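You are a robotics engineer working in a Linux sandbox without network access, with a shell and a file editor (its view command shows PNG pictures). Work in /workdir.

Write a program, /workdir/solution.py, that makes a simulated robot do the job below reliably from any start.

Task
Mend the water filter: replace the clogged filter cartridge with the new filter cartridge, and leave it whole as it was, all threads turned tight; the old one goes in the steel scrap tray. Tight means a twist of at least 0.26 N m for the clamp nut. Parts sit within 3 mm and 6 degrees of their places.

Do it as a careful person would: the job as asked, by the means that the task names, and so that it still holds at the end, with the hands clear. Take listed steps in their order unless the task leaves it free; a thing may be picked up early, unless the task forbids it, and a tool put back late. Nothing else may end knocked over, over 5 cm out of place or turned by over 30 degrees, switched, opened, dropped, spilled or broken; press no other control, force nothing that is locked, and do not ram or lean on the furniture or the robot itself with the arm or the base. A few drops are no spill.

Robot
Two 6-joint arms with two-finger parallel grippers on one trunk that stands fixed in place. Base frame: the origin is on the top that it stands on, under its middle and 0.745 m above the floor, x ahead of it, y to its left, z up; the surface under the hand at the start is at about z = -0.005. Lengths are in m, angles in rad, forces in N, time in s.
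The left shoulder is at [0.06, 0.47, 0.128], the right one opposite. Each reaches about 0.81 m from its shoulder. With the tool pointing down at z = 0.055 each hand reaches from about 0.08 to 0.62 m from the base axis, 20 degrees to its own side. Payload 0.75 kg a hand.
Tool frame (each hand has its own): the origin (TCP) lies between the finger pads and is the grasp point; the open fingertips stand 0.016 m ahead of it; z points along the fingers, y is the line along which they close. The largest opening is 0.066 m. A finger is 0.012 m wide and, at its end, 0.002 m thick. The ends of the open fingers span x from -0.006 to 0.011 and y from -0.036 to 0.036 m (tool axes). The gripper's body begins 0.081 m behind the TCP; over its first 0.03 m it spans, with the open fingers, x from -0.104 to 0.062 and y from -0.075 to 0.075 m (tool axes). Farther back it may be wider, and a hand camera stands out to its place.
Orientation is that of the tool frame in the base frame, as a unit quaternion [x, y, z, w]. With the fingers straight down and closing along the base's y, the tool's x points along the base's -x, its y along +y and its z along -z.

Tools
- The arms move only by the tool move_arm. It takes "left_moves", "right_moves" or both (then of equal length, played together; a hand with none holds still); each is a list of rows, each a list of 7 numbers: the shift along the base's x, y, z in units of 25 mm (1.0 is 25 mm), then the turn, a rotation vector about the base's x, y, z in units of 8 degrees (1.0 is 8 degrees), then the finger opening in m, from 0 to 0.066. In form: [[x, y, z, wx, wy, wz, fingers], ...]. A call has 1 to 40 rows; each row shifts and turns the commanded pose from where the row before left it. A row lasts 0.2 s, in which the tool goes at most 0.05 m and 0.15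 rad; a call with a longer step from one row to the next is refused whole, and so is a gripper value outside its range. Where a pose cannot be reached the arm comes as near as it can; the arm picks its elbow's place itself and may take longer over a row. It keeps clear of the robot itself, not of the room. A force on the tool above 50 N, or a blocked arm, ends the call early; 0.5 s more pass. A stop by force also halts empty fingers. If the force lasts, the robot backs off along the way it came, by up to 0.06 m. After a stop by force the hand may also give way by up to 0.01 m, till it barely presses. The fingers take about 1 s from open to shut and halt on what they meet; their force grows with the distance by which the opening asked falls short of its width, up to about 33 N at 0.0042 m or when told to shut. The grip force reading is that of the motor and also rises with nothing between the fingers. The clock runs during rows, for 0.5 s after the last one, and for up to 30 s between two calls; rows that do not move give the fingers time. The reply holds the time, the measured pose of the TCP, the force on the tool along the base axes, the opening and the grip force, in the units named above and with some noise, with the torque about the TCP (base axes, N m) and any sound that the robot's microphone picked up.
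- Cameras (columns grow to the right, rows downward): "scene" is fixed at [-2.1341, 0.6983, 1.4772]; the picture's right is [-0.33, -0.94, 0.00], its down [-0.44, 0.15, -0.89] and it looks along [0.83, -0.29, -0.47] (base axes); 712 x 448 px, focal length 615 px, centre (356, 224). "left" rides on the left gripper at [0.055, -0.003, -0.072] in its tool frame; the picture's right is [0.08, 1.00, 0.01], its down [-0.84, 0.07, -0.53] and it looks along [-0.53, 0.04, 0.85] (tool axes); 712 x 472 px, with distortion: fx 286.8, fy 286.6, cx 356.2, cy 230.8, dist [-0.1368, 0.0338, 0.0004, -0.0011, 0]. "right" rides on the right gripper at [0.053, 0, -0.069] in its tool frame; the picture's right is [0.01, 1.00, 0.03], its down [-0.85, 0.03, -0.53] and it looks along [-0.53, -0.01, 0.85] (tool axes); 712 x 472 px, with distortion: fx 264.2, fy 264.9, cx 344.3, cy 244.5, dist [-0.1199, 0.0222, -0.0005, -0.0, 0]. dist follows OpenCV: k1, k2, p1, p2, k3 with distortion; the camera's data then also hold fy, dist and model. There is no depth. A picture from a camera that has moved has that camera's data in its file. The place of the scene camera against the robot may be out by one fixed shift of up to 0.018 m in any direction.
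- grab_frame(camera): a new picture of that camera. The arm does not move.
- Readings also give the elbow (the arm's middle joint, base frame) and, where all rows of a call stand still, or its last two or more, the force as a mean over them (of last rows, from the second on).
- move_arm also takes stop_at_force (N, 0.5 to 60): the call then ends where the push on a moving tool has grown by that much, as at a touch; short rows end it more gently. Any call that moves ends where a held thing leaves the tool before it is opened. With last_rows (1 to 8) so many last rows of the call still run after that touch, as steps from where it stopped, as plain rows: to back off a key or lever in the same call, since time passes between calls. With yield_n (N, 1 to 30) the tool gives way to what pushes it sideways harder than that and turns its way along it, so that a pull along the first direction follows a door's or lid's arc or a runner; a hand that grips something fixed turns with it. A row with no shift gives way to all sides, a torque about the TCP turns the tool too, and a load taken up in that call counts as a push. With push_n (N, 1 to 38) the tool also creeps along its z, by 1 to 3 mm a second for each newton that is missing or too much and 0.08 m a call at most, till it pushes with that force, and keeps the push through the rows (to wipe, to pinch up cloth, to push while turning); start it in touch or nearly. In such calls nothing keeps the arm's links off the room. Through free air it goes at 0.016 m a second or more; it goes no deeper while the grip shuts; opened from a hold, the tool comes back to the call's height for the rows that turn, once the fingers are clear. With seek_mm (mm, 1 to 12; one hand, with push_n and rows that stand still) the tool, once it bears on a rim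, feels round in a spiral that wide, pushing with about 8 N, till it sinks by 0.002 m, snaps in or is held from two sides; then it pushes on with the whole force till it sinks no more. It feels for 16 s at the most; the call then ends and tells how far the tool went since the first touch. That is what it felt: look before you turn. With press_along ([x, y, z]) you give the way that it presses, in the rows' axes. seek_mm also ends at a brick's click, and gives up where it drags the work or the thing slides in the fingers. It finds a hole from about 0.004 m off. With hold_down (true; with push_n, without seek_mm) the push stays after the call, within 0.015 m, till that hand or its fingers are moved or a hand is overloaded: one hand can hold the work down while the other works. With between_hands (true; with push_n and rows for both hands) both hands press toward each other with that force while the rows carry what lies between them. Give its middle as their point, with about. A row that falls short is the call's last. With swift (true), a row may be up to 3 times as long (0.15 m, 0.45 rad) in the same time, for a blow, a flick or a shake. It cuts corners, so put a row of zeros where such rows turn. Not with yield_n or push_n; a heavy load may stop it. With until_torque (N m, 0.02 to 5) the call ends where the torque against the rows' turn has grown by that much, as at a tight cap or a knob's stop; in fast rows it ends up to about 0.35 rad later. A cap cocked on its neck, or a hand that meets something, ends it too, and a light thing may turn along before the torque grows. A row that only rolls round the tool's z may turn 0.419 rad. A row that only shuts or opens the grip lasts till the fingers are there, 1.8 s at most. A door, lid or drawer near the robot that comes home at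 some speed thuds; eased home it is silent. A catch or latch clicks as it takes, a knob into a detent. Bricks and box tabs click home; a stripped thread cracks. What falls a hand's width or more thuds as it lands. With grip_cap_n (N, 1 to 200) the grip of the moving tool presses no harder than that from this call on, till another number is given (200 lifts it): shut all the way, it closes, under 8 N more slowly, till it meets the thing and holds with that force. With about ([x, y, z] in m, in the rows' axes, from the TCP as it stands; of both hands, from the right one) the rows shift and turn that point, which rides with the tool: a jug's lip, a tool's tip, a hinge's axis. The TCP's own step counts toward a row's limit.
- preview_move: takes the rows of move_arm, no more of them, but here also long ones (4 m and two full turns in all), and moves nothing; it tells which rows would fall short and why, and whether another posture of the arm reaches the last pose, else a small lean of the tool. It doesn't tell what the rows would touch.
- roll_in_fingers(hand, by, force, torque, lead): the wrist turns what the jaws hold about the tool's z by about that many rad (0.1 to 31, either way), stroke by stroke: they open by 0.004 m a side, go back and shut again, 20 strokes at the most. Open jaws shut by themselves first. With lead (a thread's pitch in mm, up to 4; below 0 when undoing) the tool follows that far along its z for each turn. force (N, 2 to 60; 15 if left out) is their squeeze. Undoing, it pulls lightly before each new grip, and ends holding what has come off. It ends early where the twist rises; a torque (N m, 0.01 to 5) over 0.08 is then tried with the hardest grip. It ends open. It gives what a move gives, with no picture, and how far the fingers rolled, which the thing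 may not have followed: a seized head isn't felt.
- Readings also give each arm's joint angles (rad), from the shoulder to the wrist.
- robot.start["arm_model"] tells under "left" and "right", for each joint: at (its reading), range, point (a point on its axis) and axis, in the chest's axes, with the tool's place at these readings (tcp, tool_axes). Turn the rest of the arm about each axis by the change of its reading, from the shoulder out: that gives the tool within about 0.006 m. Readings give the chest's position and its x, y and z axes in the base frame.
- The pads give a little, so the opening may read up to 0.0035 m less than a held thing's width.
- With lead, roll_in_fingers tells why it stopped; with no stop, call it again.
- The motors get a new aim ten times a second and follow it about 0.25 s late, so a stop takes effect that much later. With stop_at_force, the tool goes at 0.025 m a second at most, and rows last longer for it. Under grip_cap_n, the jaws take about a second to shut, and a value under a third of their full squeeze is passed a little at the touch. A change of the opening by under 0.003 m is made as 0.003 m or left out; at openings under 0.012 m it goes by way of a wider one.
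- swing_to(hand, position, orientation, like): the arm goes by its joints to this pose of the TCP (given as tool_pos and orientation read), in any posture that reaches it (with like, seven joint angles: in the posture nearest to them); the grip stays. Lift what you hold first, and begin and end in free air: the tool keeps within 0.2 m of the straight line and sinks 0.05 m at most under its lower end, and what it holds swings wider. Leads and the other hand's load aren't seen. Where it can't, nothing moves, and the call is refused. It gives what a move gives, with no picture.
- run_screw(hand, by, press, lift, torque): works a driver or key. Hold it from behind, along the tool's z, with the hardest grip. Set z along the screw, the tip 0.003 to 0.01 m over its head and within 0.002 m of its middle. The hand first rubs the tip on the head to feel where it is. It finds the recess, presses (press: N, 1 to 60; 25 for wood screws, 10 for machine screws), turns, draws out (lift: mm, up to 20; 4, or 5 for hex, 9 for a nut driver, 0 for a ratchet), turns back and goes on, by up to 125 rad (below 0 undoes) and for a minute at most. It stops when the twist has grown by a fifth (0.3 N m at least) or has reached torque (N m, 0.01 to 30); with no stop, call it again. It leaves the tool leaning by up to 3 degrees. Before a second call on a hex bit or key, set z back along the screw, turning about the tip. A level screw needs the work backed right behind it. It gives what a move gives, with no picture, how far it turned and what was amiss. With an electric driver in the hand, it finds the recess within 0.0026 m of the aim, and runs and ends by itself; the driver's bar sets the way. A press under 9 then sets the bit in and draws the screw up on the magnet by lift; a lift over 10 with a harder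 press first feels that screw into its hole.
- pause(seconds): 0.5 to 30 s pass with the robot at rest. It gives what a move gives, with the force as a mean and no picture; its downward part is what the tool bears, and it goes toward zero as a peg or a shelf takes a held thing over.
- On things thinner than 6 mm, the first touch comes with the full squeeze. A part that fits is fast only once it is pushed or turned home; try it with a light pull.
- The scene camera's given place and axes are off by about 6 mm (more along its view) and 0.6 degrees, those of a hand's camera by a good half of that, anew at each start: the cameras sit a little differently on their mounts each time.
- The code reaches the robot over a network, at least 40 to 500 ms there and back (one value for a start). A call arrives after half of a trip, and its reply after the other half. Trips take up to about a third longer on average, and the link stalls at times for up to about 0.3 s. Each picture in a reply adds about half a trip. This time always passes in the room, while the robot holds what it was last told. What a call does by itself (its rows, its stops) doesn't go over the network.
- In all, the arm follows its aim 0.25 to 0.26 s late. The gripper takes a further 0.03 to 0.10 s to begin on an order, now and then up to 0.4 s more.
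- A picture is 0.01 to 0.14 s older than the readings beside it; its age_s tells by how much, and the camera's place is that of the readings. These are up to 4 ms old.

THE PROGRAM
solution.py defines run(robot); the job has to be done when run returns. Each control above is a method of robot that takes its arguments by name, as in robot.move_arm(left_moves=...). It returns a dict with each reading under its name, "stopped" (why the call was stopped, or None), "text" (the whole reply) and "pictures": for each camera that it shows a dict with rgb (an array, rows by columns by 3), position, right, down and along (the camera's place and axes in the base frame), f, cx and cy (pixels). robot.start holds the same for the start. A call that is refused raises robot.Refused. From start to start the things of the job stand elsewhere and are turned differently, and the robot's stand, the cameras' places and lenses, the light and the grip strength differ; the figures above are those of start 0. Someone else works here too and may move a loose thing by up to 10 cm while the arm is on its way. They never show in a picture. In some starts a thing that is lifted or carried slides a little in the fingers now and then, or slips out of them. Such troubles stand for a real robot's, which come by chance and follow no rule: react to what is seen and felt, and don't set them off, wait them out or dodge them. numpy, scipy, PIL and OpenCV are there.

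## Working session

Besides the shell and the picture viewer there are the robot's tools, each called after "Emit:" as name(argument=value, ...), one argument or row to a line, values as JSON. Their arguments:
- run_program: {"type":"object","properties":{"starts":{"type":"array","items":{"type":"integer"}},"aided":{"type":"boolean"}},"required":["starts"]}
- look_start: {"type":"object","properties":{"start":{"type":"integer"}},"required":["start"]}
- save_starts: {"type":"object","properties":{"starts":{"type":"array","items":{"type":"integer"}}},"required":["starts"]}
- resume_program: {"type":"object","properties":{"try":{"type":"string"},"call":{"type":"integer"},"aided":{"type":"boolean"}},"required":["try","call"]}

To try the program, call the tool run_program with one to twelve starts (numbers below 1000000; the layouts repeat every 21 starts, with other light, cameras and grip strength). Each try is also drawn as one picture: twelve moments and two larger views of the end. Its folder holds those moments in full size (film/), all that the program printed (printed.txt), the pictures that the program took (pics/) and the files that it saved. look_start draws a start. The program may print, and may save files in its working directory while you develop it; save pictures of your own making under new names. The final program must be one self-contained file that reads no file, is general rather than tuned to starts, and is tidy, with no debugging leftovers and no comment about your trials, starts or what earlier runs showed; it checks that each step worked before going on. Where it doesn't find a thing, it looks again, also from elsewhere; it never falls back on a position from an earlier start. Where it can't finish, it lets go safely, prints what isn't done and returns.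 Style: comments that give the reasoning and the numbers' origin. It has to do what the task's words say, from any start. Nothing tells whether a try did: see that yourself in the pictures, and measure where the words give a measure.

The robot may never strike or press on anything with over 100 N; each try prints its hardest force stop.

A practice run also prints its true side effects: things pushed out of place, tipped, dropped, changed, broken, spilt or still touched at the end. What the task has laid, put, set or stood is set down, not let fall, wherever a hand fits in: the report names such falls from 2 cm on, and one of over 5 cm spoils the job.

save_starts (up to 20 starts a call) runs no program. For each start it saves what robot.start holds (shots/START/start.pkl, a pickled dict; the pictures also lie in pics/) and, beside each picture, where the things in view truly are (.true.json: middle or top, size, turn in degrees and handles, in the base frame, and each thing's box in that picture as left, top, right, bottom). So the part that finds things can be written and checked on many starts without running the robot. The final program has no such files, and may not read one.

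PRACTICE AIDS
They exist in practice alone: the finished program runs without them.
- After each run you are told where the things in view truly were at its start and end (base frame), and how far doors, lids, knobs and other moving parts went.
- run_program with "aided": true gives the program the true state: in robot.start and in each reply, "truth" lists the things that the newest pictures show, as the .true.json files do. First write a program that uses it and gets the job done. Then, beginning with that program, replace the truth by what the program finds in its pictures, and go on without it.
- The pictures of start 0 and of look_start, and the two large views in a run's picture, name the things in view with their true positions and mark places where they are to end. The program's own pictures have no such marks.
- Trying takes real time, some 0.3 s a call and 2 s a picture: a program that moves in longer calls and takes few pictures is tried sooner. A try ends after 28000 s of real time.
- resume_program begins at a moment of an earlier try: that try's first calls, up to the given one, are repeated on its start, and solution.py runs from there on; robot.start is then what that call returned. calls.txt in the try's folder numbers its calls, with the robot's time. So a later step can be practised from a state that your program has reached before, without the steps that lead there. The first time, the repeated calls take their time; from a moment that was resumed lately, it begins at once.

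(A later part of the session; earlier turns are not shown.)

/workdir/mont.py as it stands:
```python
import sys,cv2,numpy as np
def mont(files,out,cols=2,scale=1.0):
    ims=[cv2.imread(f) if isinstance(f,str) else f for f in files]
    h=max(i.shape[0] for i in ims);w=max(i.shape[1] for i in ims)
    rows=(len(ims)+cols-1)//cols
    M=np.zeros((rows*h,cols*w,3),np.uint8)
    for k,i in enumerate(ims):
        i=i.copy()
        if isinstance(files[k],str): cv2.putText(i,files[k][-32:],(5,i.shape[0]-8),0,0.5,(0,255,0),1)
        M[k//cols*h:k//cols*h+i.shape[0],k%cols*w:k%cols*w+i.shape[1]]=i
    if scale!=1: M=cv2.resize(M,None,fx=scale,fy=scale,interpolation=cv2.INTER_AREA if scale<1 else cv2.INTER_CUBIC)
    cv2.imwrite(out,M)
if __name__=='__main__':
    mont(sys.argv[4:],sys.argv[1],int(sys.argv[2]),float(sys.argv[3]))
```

View /workdir/v/a.png

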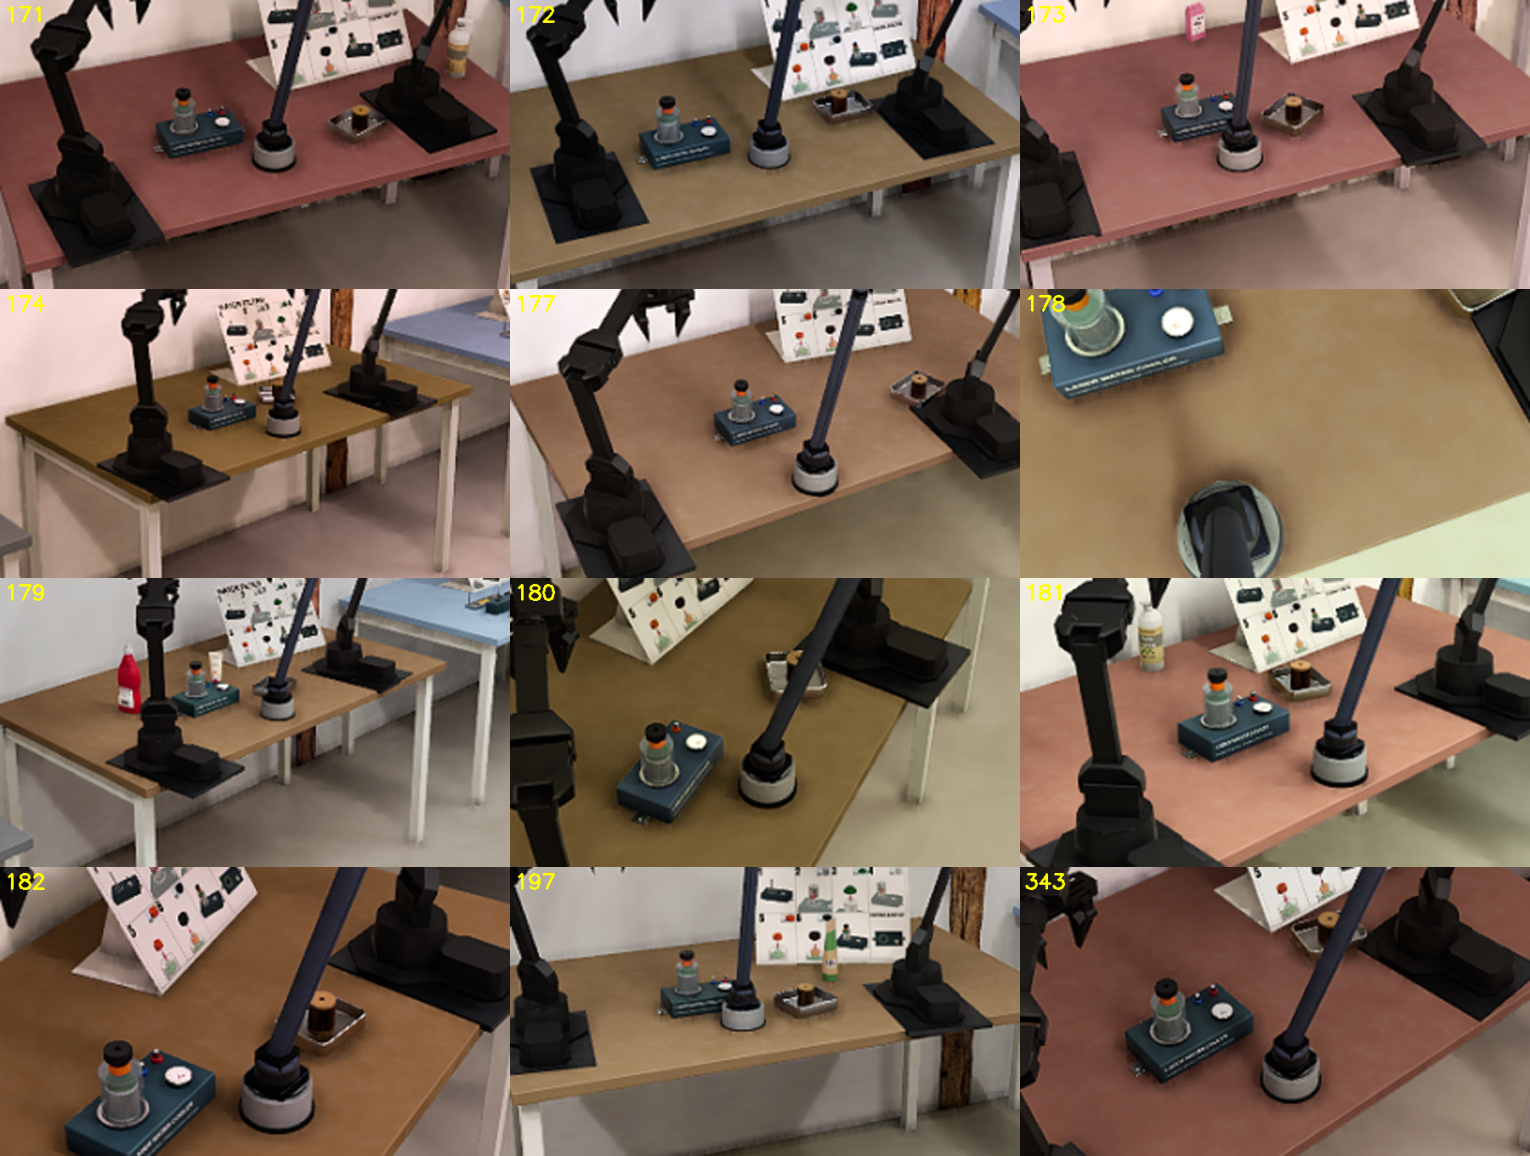

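Emit:
run_program(
  starts=[183,184,185,186,187,188,189,190,191,364,50505,777001],
)

```text
start 183: the program ran to its end; ended at 922 s after 588 calls; force stops 0; side effects: none; picture: runs/029_start183/film.png
truly, at the start (base frame, m): filter cartridge middle [0.068, 0.101, 0.017], turned 121.0 degrees; baffle disc middle [0.199, 0.145, 0.095], turned -86.0 degrees; filter bowl middle [0.199, 0.145, 0.071], turned -86.0 degrees; sealing collar middle [0.199, 0.145, 0.114], turned -86.0 degrees; clamp nut middle [0.199, 0.145, 0.13], turned -86.0 degrees; clogged filter cartridge middle [0.199, 0.145, 0.061], turned -86.0 degrees; steel scrap tray top [0.21, -0.273, -0.006], turned -143.0 degrees; leaflet middle [0.502, -0.318, 0.126], turned -69.0 degrees; steel scrap tray middle [0.21, -0.273, 0.005], turned -143.0 degrees
truly, at the end (base frame, m): filter cartridge middle [0.199, 0.144, 0.061], turned 91.0 degrees; baffle disc middle [0.199, 0.145, 0.095], turned -79.0 degrees; filter bowl middle [0.199, 0.145, 0.071], turned -86.0 degrees; sealing collar middle [0.199, 0.146, 0.114], turned -70.0 degrees; clamp nut middle [0.199, 0.145, 0.13], turned 119.0 degrees; clogged filter cartridge middle [0.209, -0.274, 0.021], turned -80.0 degrees; steel scrap tray top [0.21, -0.273, -0.006], turned -143.0 degrees; steel scrap tray middle [0.21, -0.273, 0.005], turned -143.0 degrees; leaflet middle [0.502, -0.318, 0.126], turned -69.0 degrees
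The filter is mended; the clamp nut bore a twist of 0.60 N m.

start 184: the program ran to its end; ended at 974 s after 594 calls; force stops 0; side effects: none; picture: runs/029_start184/film.png
truly, at the start (base frame, m): filter cartridge middle [0.088, 0.085, 0.021], turned -53.0 degrees; baffle disc middle [0.185, 0.163, 0.099], turned -92.0 degrees; filter bowl middle [0.185, 0.163, 0.076], turned -92.0 degrees; sealing collar middle [0.185, 0.163, 0.119], turned -92.0 degrees; clamp nut middle [0.185, 0.163, 0.136], turned -164.0 degrees; clogged filter cartridge middle [0.185, 0.163, 0.065], turned -92.0 degrees; steel scrap tray top [0.251, -0.11, -0.002], turned 93.0 degrees; leaflet middle [0.459, -0.436, 0.121], turned -84.0 degrees
truly, at the end (base frame, m): filter cartridge middle [0.185, 0.162, 0.065], turned -128.0 degrees; baffle disc middle [0.185, 0.163, 0.099], turned -92.0 degrees; filter bowl middle [0.184, 0.162, 0.076], turned -93.0 degrees; clamp nut middle [0.185, 0.163, 0.134], turned -22.0 degrees; clogged filter cartridge middle [0.251, -0.109, 0.025], turned 7.0 degrees; steel scrap tray top [0.251, -0.11, -0.002], turned 93.0 degrees; steel scrap tray middle [0.251, -0.11, 0.009], turned 93.0 degrees; leaflet middle [0.459, -0.436, 0.121], turned -84.0 degrees
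The filter is mended; the clamp nut bore a twist of 0.60 N m.

start 185: the program ran to its end; ended at 1146 s after 694 calls; force stops 0; side effects: none; picture: runs/029_start185/film.png
truly, at the start (base frame, m): filter cartridge middle [0.218, -0.267, 0.027], turned 161.0 degrees; baffle disc middle [0.185, 0.075, 0.114], turned -88.0 degrees; filter bowl middle [0.185, 0.075, 0.088], turned -88.0 degrees; sealing collar middle [0.185, 0.075, 0.136], turned -88.0 degrees; clamp nut middle [0.185, 0.075, 0.153], turned -88.0 degrees; clogged filter cartridge middle [0.185, 0.075, 0.076], turned -88.0 degrees; steel scrap tray top [0.271, -0.391, 0.002], turned -97.0 degrees; steel scrap tray middle [0.271, -0.391, 0.014], turned -97.0 degrees; body wrap tub middle [0.193, 0.297, 0.058], turned -148.0 degrees; leaflet middle [0.544, -0.389, 0.127], turned -98.0 degrees
truly, at the end (base frame, m): filter cartridge middle [0.186, 0.076, 0.076], turned 148.0 degrees; baffle disc middle [0.185, 0.076, 0.114], turned -87.0 degrees; filter bowl middle [0.185, 0.076, 0.088], turned -89.0 degrees; sealing collar middle [0.185, 0.076, 0.136], turned -87.0 degrees; clamp nut middle [0.185, 0.075, 0.153], turned 122.0 degrees; clogged filter cartridge middle [0.273, -0.391, 0.031], turned -55.0 degrees; steel scrap tray top [0.271, -0.391, 0.002], turned -97.0 degrees; body wrap tub middle [0.193, 0.297, 0.058], turned -148.0 degrees; steel scrap tray middle [0.271, -0.391, 0.014], turned -97.0 degrees; leaflet middle [0.544, -0.389, 0.127], turned -98.0 degrees
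The filter is mended; the clamp nut bore a twist of 0.68 N m.

start 186: the program ran to its end; ended at 1062 s after 567 calls; force stops 0; side effects: none; picture: runs/029_start186/film.png
truly, at the start (base frame, m): filter cartridge middle [0.103, -0.077, 0.028], turned -97.0 degrees; baffle disc middle [0.139, 0.164, 0.113], turned -88.0 degrees; filter bowl middle [0.139, 0.164, 0.087], turned -88.0 degrees; sealing collar middle [0.139, 0.164, 0.134], turned -88.0 degrees; clamp nut middle [0.139, 0.164, 0.152], turned 136.0 degrees; clogged filter cartridge middle [0.139, 0.164, 0.076], turned -88.0 degrees; steel scrap tray top [0.21, -0.155, 0.003], turned 69.0 degrees; leaflet middle [0.476, -0.376, 0.138], turned -84.0 degrees; polish remover pump middle [0.193, -0.652, 0.074], turned -49.0 degrees
truly, at the end (base frame, m): filter cartridge middle [0.139, 0.165, 0.076], turned -81.0 degrees; baffle disc middle [0.138, 0.164, 0.113], turned -71.0 degrees; filter bowl middle [0.14, 0.164, 0.087], turned -88.0 degrees; sealing collar middle [0.139, 0.165, 0.134], turned -71.0 degrees; clamp nut middle [0.139, 0.164, 0.151], turned -103.0 degrees; clogged filter cartridge middle [0.208, -0.155, 0.032], turned -88.0 degrees; steel scrap tray top [0.21, -0.155, 0.003], turned 69.0 degrees; steel scrap tray middle [0.21, -0.155, 0.013], turned 69.0 degrees; leaflet middle [0.476, -0.376, 0.138], turned -84.0 degrees
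The filter is mended; the clamp nut bore a twist of 0.57 N m.

start 187: the program ran to its end; ended at 1142 s after 649 calls; force stops 0; side effects: none; picture: runs/029_start187/film.png
truly, at the start (base frame, m): filter cartridge middle [0.332, -0.105, 0.021], turned 56.0 degrees; baffle disc middle [0.201, 0.137, 0.109], turned -89.0 degrees; filter bowl middle [0.201, 0.137, 0.083], turned -89.0 degrees; sealing collar middle [0.201, 0.137, 0.131], turned -89.0 degrees; clamp nut middle [0.201, 0.137, 0.149], turned -89.0 degrees; clogged filter cartridge middle [0.201, 0.137, 0.071], turned -89.0 degrees; steel scrap tray top [0.064, -0.257, -0.004], turned -86.0 degrees; polish remover pump middle [0.265, -0.629, 0.066], turned 39.0 degrees; leaflet middle [0.576, -0.393, 0.13], turned -90.0 degrees
truly, at the end (base frame, m): filter cartridge middle [0.201, 0.137, 0.071], turned -42.0 degrees; baffle disc middle [0.201, 0.137, 0.109], turned -89.0 degrees; filter bowl middle [0.201, 0.138, 0.083], turned -89.0 degrees; sealing collar middle [0.201, 0.138, 0.131], turned -88.0 degrees; clamp nut middle [0.201, 0.137, 0.149], turned -160.0 degrees; clogged filter cartridge middle [0.064, -0.256, 0.025], turned 17.0 degrees; steel scrap tray top [0.064, -0.257, -0.004], turned -86.0 degrees; steel scrap tray middle [0.064, -0.257, 0.007], turned -86.0 degrees; polish remover pump middle [0.265, -0.629, 0.066], turned 39.0 degrees
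The filter is mended; the clamp nut bore a twist of 0.59 N m.

start 188: the program ran to its end; ended at 885 s after 556 calls; force stops 0; side effects: none; picture: runs/029_start188/film.png
truly, at the start (base frame, m): filter cartridge middle [0.321, 0.023, 0.019], turned -9.0 degrees; filter bowl middle [0.254, 0.174, 0.072], turned -92.0 degrees; clamp nut middle [0.254, 0.174, 0.131], turned 58.0 degrees; clogged filter cartridge middle [0.254, 0.174, 0.062], turned -92.0 degrees; leaflet middle [0.536, -0.437, 0.127], turned -93.0 degrees; steel scrap tray middle [0.099, -0.284, 0.008], turned -91.0 degrees
truly, at the end (base frame, m): filter cartridge middle [0.254, 0.174, 0.062], turned 82.0 degrees; baffle disc middle [0.254, 0.174, 0.095], turned -92.0 degrees; filter bowl middle [0.254, 0.173, 0.072], turned -91.0 degrees; sealing collar middle [0.254, 0.173, 0.114], turned -121.0 degrees; clamp nut middle [0.254, 0.174, 0.129], turned -74.0 degrees; clogged filter cartridge middle [0.111, -0.272, 0.023], turned -45.0 degrees; steel scrap tray middle [0.099, -0.284, 0.008], turned -91.0 degrees; leaflet middle [0.536, -0.437, 0.127], turned -93.0 degrees
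The filter is mended; the clamp nut bore a twist of 0.58 N m.

start 189: the program ran to its end; ended at 1073 s after 614 calls; force stops 0; side effects: none; picture: runs/029_start189/film.png
truly, at the start (base frame, m): filter cartridge middle [0.059, -0.102, 0.024], turned 166.0 degrees; baffle disc middle [0.19, 0.074, 0.108], turned -83.0 degrees; filter bowl middle [0.19, 0.074, 0.083], turned -83.0 degrees; sealing collar middle [0.19, 0.074, 0.13], turned -83.0 degrees; clamp nut middle [0.19, 0.074, 0.148], turned -101.0 degrees; clogged filter cartridge middle [0.19, 0.074, 0.071], turned -83.0 degrees; steel scrap tray top [0.331, -0.188, -0.001], turned 95.0 degrees; steel scrap tray middle [0.331, -0.188, 0.011], turned 95.0 degrees
truly, at the end (base frame, m): filter cartridge middle [0.189, 0.073, 0.071], turned -105.0 degrees; baffle disc middle [0.19, 0.073, 0.108], turned -84.0 degrees; filter bowl middle [0.189, 0.073, 0.083], turned -83.0 degrees; sealing collar middle [0.19, 0.073, 0.129], turned -82.0 degrees; clamp nut middle [0.19, 0.074, 0.147], turned 74.0 degrees; clogged filter cartridge middle [0.33, -0.191, 0.028], turned -83.0 degrees; steel scrap tray top [0.331, -0.188, -0.001], turned 95.0 degrees; steel scrap tray middle [0.331, -0.188, 0.011], turned 95.0 degrees
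The filter is mended; the clamp nut bore a twist of 0.62 N m.

start 190: the program ran to its end; ended at 1010 s after 655 calls; force stops 0; side effects: none; picture: runs/029_start190/film.png
truly, at the start (base frame, m): filter cartridge middle [0.31, 0.006, 0.025], turned -33.0 degrees; baffle disc middle [0.155, 0.098, 0.102], turned -84.0 degrees; filter bowl middle [0.155, 0.098, 0.079], turned -84.0 degrees; sealing collar middle [0.155, 0.098, 0.122], turned -84.0 degrees; clamp nut middle [0.155, 0.098, 0.137], turned -84.0 degrees; clogged filter cartridge middle [0.155, 0.098, 0.069], turned -84.0 degrees; steel scrap tray top [0.175, -0.184, 0.004], turned 138.0 degrees; leaflet middle [0.433, -0.393, 0.124], turned -75.0 degrees; steel scrap tray middle [0.175, -0.184, 0.015], turned 138.0 degrees
truly, at the end (base frame, m): filter cartridge middle [0.155, 0.098, 0.069], turned -32.0 degrees; baffle disc middle [0.155, 0.099, 0.102], turned -67.0 degrees; filter bowl middle [0.155, 0.098, 0.079], turned -83.0 degrees; sealing collar middle [0.155, 0.099, 0.122], turned -82.0 degrees; clamp nut middle [0.155, 0.098, 0.137], turned 6.0 degrees; clogged filter cartridge middle [0.174, -0.185, 0.03], turned -99.0 degrees; steel scrap tray top [0.175, -0.184, 0.004], turned 138.0 degrees; leaflet middle [0.433, -0.393, 0.124], turned -75.0 degrees; steel scrap tray middle [0.175, -0.184, 0.015], turned 138.0 degrees
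The filter is mended; the clamp nut bore a twist of 0.62 N m.

start 191: the program ran to its end; ended at 840 s after 542 calls; force stops 0; side effects: none; picture: runs/029_start191/film.png
truly, at the start (base frame, m): filter cartridge middle [0.163, -0.042, 0.024], turned -36.0 degrees; filter bowl middle [0.15, 0.182, 0.08], turned -83.0 degrees; clamp nut middle [0.15, 0.182, 0.143], turned -113.0 degrees; clogged filter cartridge middle [0.15, 0.182, 0.069], turned -83.0 degrees; steel scrap tray top [0.276, -0.313, 0.001], turned -68.0 degrees; leaflet middle [0.468, -0.423, 0.122], turned -86.0 degrees; steel scrap tray middle [0.276, -0.313, 0.011], turned -68.0 degrees; lotion bottle middle [0.298, -0.111, 0.087], turned -3.0 degrees
truly, at the end (base frame, m): filter cartridge middle [0.15, 0.182, 0.069], turned -35.0 degrees; baffle disc middle [0.15, 0.182, 0.104], turned -83.0 degrees; filter bowl middle [0.15, 0.183, 0.08], turned -83.0 degrees; clamp nut middle [0.15, 0.182, 0.141], turned 52.0 degrees; clogged filter cartridge middle [0.277, -0.31, 0.028], turned 51.0 degrees; steel scrap tray top [0.276, -0.314, 0.001], turned -68.0 degrees; lotion bottle middle [0.298, -0.111, 0.087], turned -3.0 degrees; steel scrap tray middle [0.276, -0.314, 0.011], turned -68.0 degrees; leaflet middle [0.468, -0.423, 0.122], turned -86.0 degrees
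The filter is mended; the clamp nut bore a twist of 0.66 N m.

start 364: the program ran to its end; ended at 1052 s after 610 calls; force stops 0; side effects: none; picture: runs/029_start364/film.png
truly, at the start (base frame, m): filter cartridge middle [0.182, -0.17, 0.025], turned 83.0 degrees; baffle disc middle [0.208, 0.102, 0.111], turned -96.0 degrees; filter bowl middle [0.208, 0.102, 0.085], turned -96.0 degrees; sealing collar middle [0.208, 0.102, 0.133], turned -96.0 degrees; clamp nut middle [0.208, 0.102, 0.152], turned 49.0 degrees; clogged filter cartridge middle [0.208, 0.102, 0.074], turned -96.0 degrees; steel scrap tray top [0.216, -0.341, -0.001], turned -110.0 degrees; steel scrap tray middle [0.216, -0.341, 0.009], turned -110.0 degrees; leaflet middle [0.4, -0.498, 0.133], turned -95.0 degrees
truly, at the end (base frame, m): filter cartridge middle [0.207, 0.101, 0.074], turned 83.0 degrees; baffle disc middle [0.207, 0.101, 0.111], turned -97.0 degrees; filter bowl middle [0.208, 0.103, 0.085], turned -97.0 degrees; sealing collar middle [0.208, 0.102, 0.133], turned -96.0 degrees; clamp nut middle [0.208, 0.102, 0.151], turned -129.0 degrees; clogged filter cartridge middle [0.212, -0.341, 0.028], turned -10.0 degrees; steel scrap tray top [0.216, -0.341, -0.001], turned -110.0 degrees; steel scrap tray middle [0.216, -0.341, 0.009], turned -110.0 degrees; leaflet middle [0.4, -0.498, 0.133], turned -95.0 degrees
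The filter is mended; the clamp nut bore a twist of 0.64 N m.

start 50505: the program ran to its end; ended at 1082 s after 673 calls; force stops 0; side effects: none; picture: runs/029_start50505/film.png
truly, at the start (base frame, m): filter cartridge middle [0.059, -0.102, 0.024], turned 166.0 degrees; baffle disc middle [0.19, 0.074, 0.108], turned -83.0 degrees; filter bowl middle [0.19, 0.074, 0.083], turned -83.0 degrees; sealing collar middle [0.19, 0.074, 0.13], turned -83.0 degrees; clamp nut middle [0.19, 0.074, 0.148], turned -101.0 degrees; clogged filter cartridge middle [0.19, 0.074, 0.071], turned -83.0 degrees; steel scrap tray top [0.331, -0.188, -0.001], turned 95.0 degrees; mousse bottle middle [0.219, 0.224, 0.075], turned 11.0 degrees; steel scrap tray middle [0.331, -0.188, 0.011], turned 95.0 degrees
truly, at the end (base frame, m): filter cartridge middle [0.189, 0.073, 0.071], turned -177.0 degrees; baffle disc middle [0.189, 0.074, 0.108], turned -82.0 degrees; filter bowl middle [0.189, 0.073, 0.083], turned -81.0 degrees; clamp nut middle [0.19, 0.074, 0.147], turned 96.0 degrees; clogged filter cartridge middle [0.329, -0.191, 0.028], turned -92.0 degrees; mousse bottle middle [0.219, 0.224, 0.075], turned 11.0 degrees; steel scrap tray middle [0.331, -0.188, 0.011], turned 95.0 degrees
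The filter is mended; the clamp nut bore a twist of 0.61 N m.

start 777001: the program ran to its end; ended at 1177 s after 608 calls; force stops 0; side effects: none; picture: runs/029_start777001/film.png
truly, at the start (base frame, m): filter cartridge middle [0.31, 0.006, 0.025], turned -33.0 degrees; baffle disc middle [0.155, 0.098, 0.102], turned -84.0 degrees; filter bowl middle [0.155, 0.098, 0.079], turned -84.0 degrees; clamp nut middle [0.155, 0.098, 0.137], turned -84.0 degrees; clogged filter cartridge middle [0.155, 0.098, 0.069], turned -84.0 degrees; steel scrap tray top [0.175, -0.184, 0.004], turned 138.0 degrees; leaflet middle [0.433, -0.393, 0.124], turned -75.0 degrees; steel scrap tray middle [0.175, -0.184, 0.015], turned 138.0 degrees
truly, at the end (base frame, m): filter cartridge middle [0.155, 0.098, 0.069], turned -33.0 degrees; baffle disc middle [0.155, 0.098, 0.102], turned -83.0 degrees; filter bowl middle [0.155, 0.097, 0.079], turned -83.0 degrees; sealing collar middle [0.154, 0.098, 0.122], turned -54.0 degrees; clamp nut middle [0.155, 0.098, 0.137], turned -1.0 degrees; clogged filter cartridge middle [0.174, -0.186, 0.03], turned -114.0 degrees; steel scrap tray top [0.176, -0.184, 0.004], turned 138.0 degrees; steel scrap tray middle [0.176, -0.184, 0.015], turned 138.0 degrees; leaflet middle [0.433, -0.393, 0.124], turned -75.0 degrees
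The filter is mended; the clamp nut bore a twist of 0.68 N m.
```

```bash
cd /workdir && cmp solution.py runs/029_start183/solution.py && echo same; for r in runs/029*; do echo -n "${r:14} $(ls $r/pics/*.png | wc -l); "; done; echo; grep -h MISHAP runs/02[3-7]*/log.txt | sed 's/.*MISHAP//' | sort | uniq -c; python3 - <<'EOF'
import glob,cv2
from mont import mont
ims=[]
for s in (184,191,50505):
    r='runs/029_start%d'%s
    im=cv2.imread(sorted(glob.glob(r+'/film/*.png'))[11]); ims.append(cv2.putText(cv2.resize(im,(712,460)),str(s),(5,25),0,.8,(0,255,255),2))
for s in (184,191,50505):
    ims.append(cv2.resize(cv2.imread(sorted(glob.glob('runs/029_start%d/pics/*.png'%s))[-1]),(712,460)))
mont(ims,'v/a.png',3,0.8)
EOF
```

```text
same
183 71; 184 76; 185 92; 186 70; 187 74; 188 74; 189 78; 190 76; 191 71; 364 74; 50505 79; 777001 78; 
      1  something is in the way of the clogged cartridge
      6  something is in the way of the left hand
      2  the baffle disc slipped out of the fingers
      1  the clamp nut did not go down the rod
      5  the clogged cartridge slipped out of the fingers
      1  the filter bowl could not be taken
      2  the filter bowl slipped out of the fingers
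      1  the fingers missed the baffle disc
      2  the fingers missed the new cartridge
      1  the new cartridge slipped out of the fingers
```

View /workdir/v/a.png

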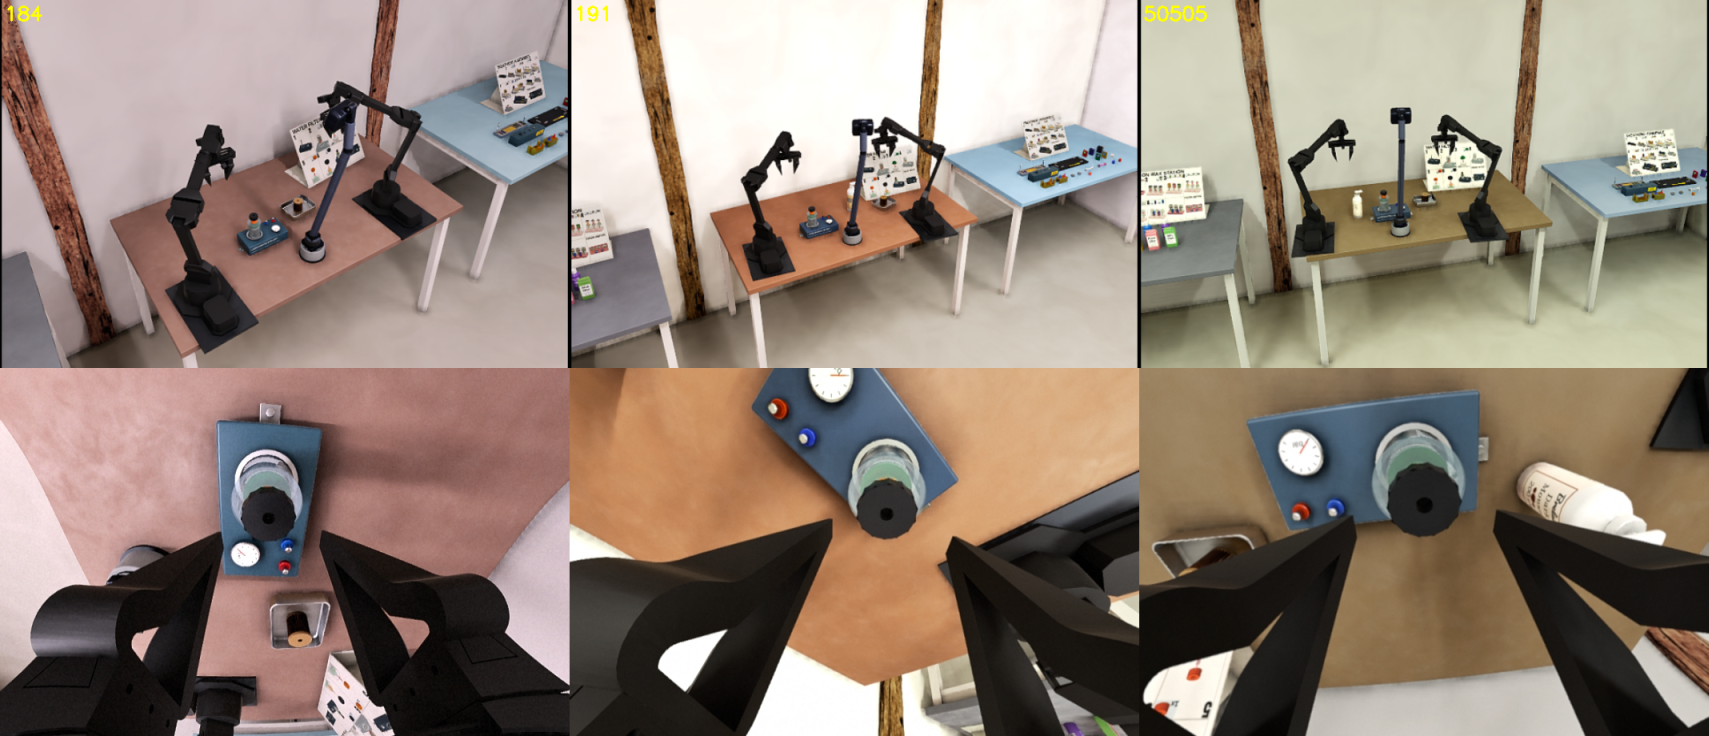

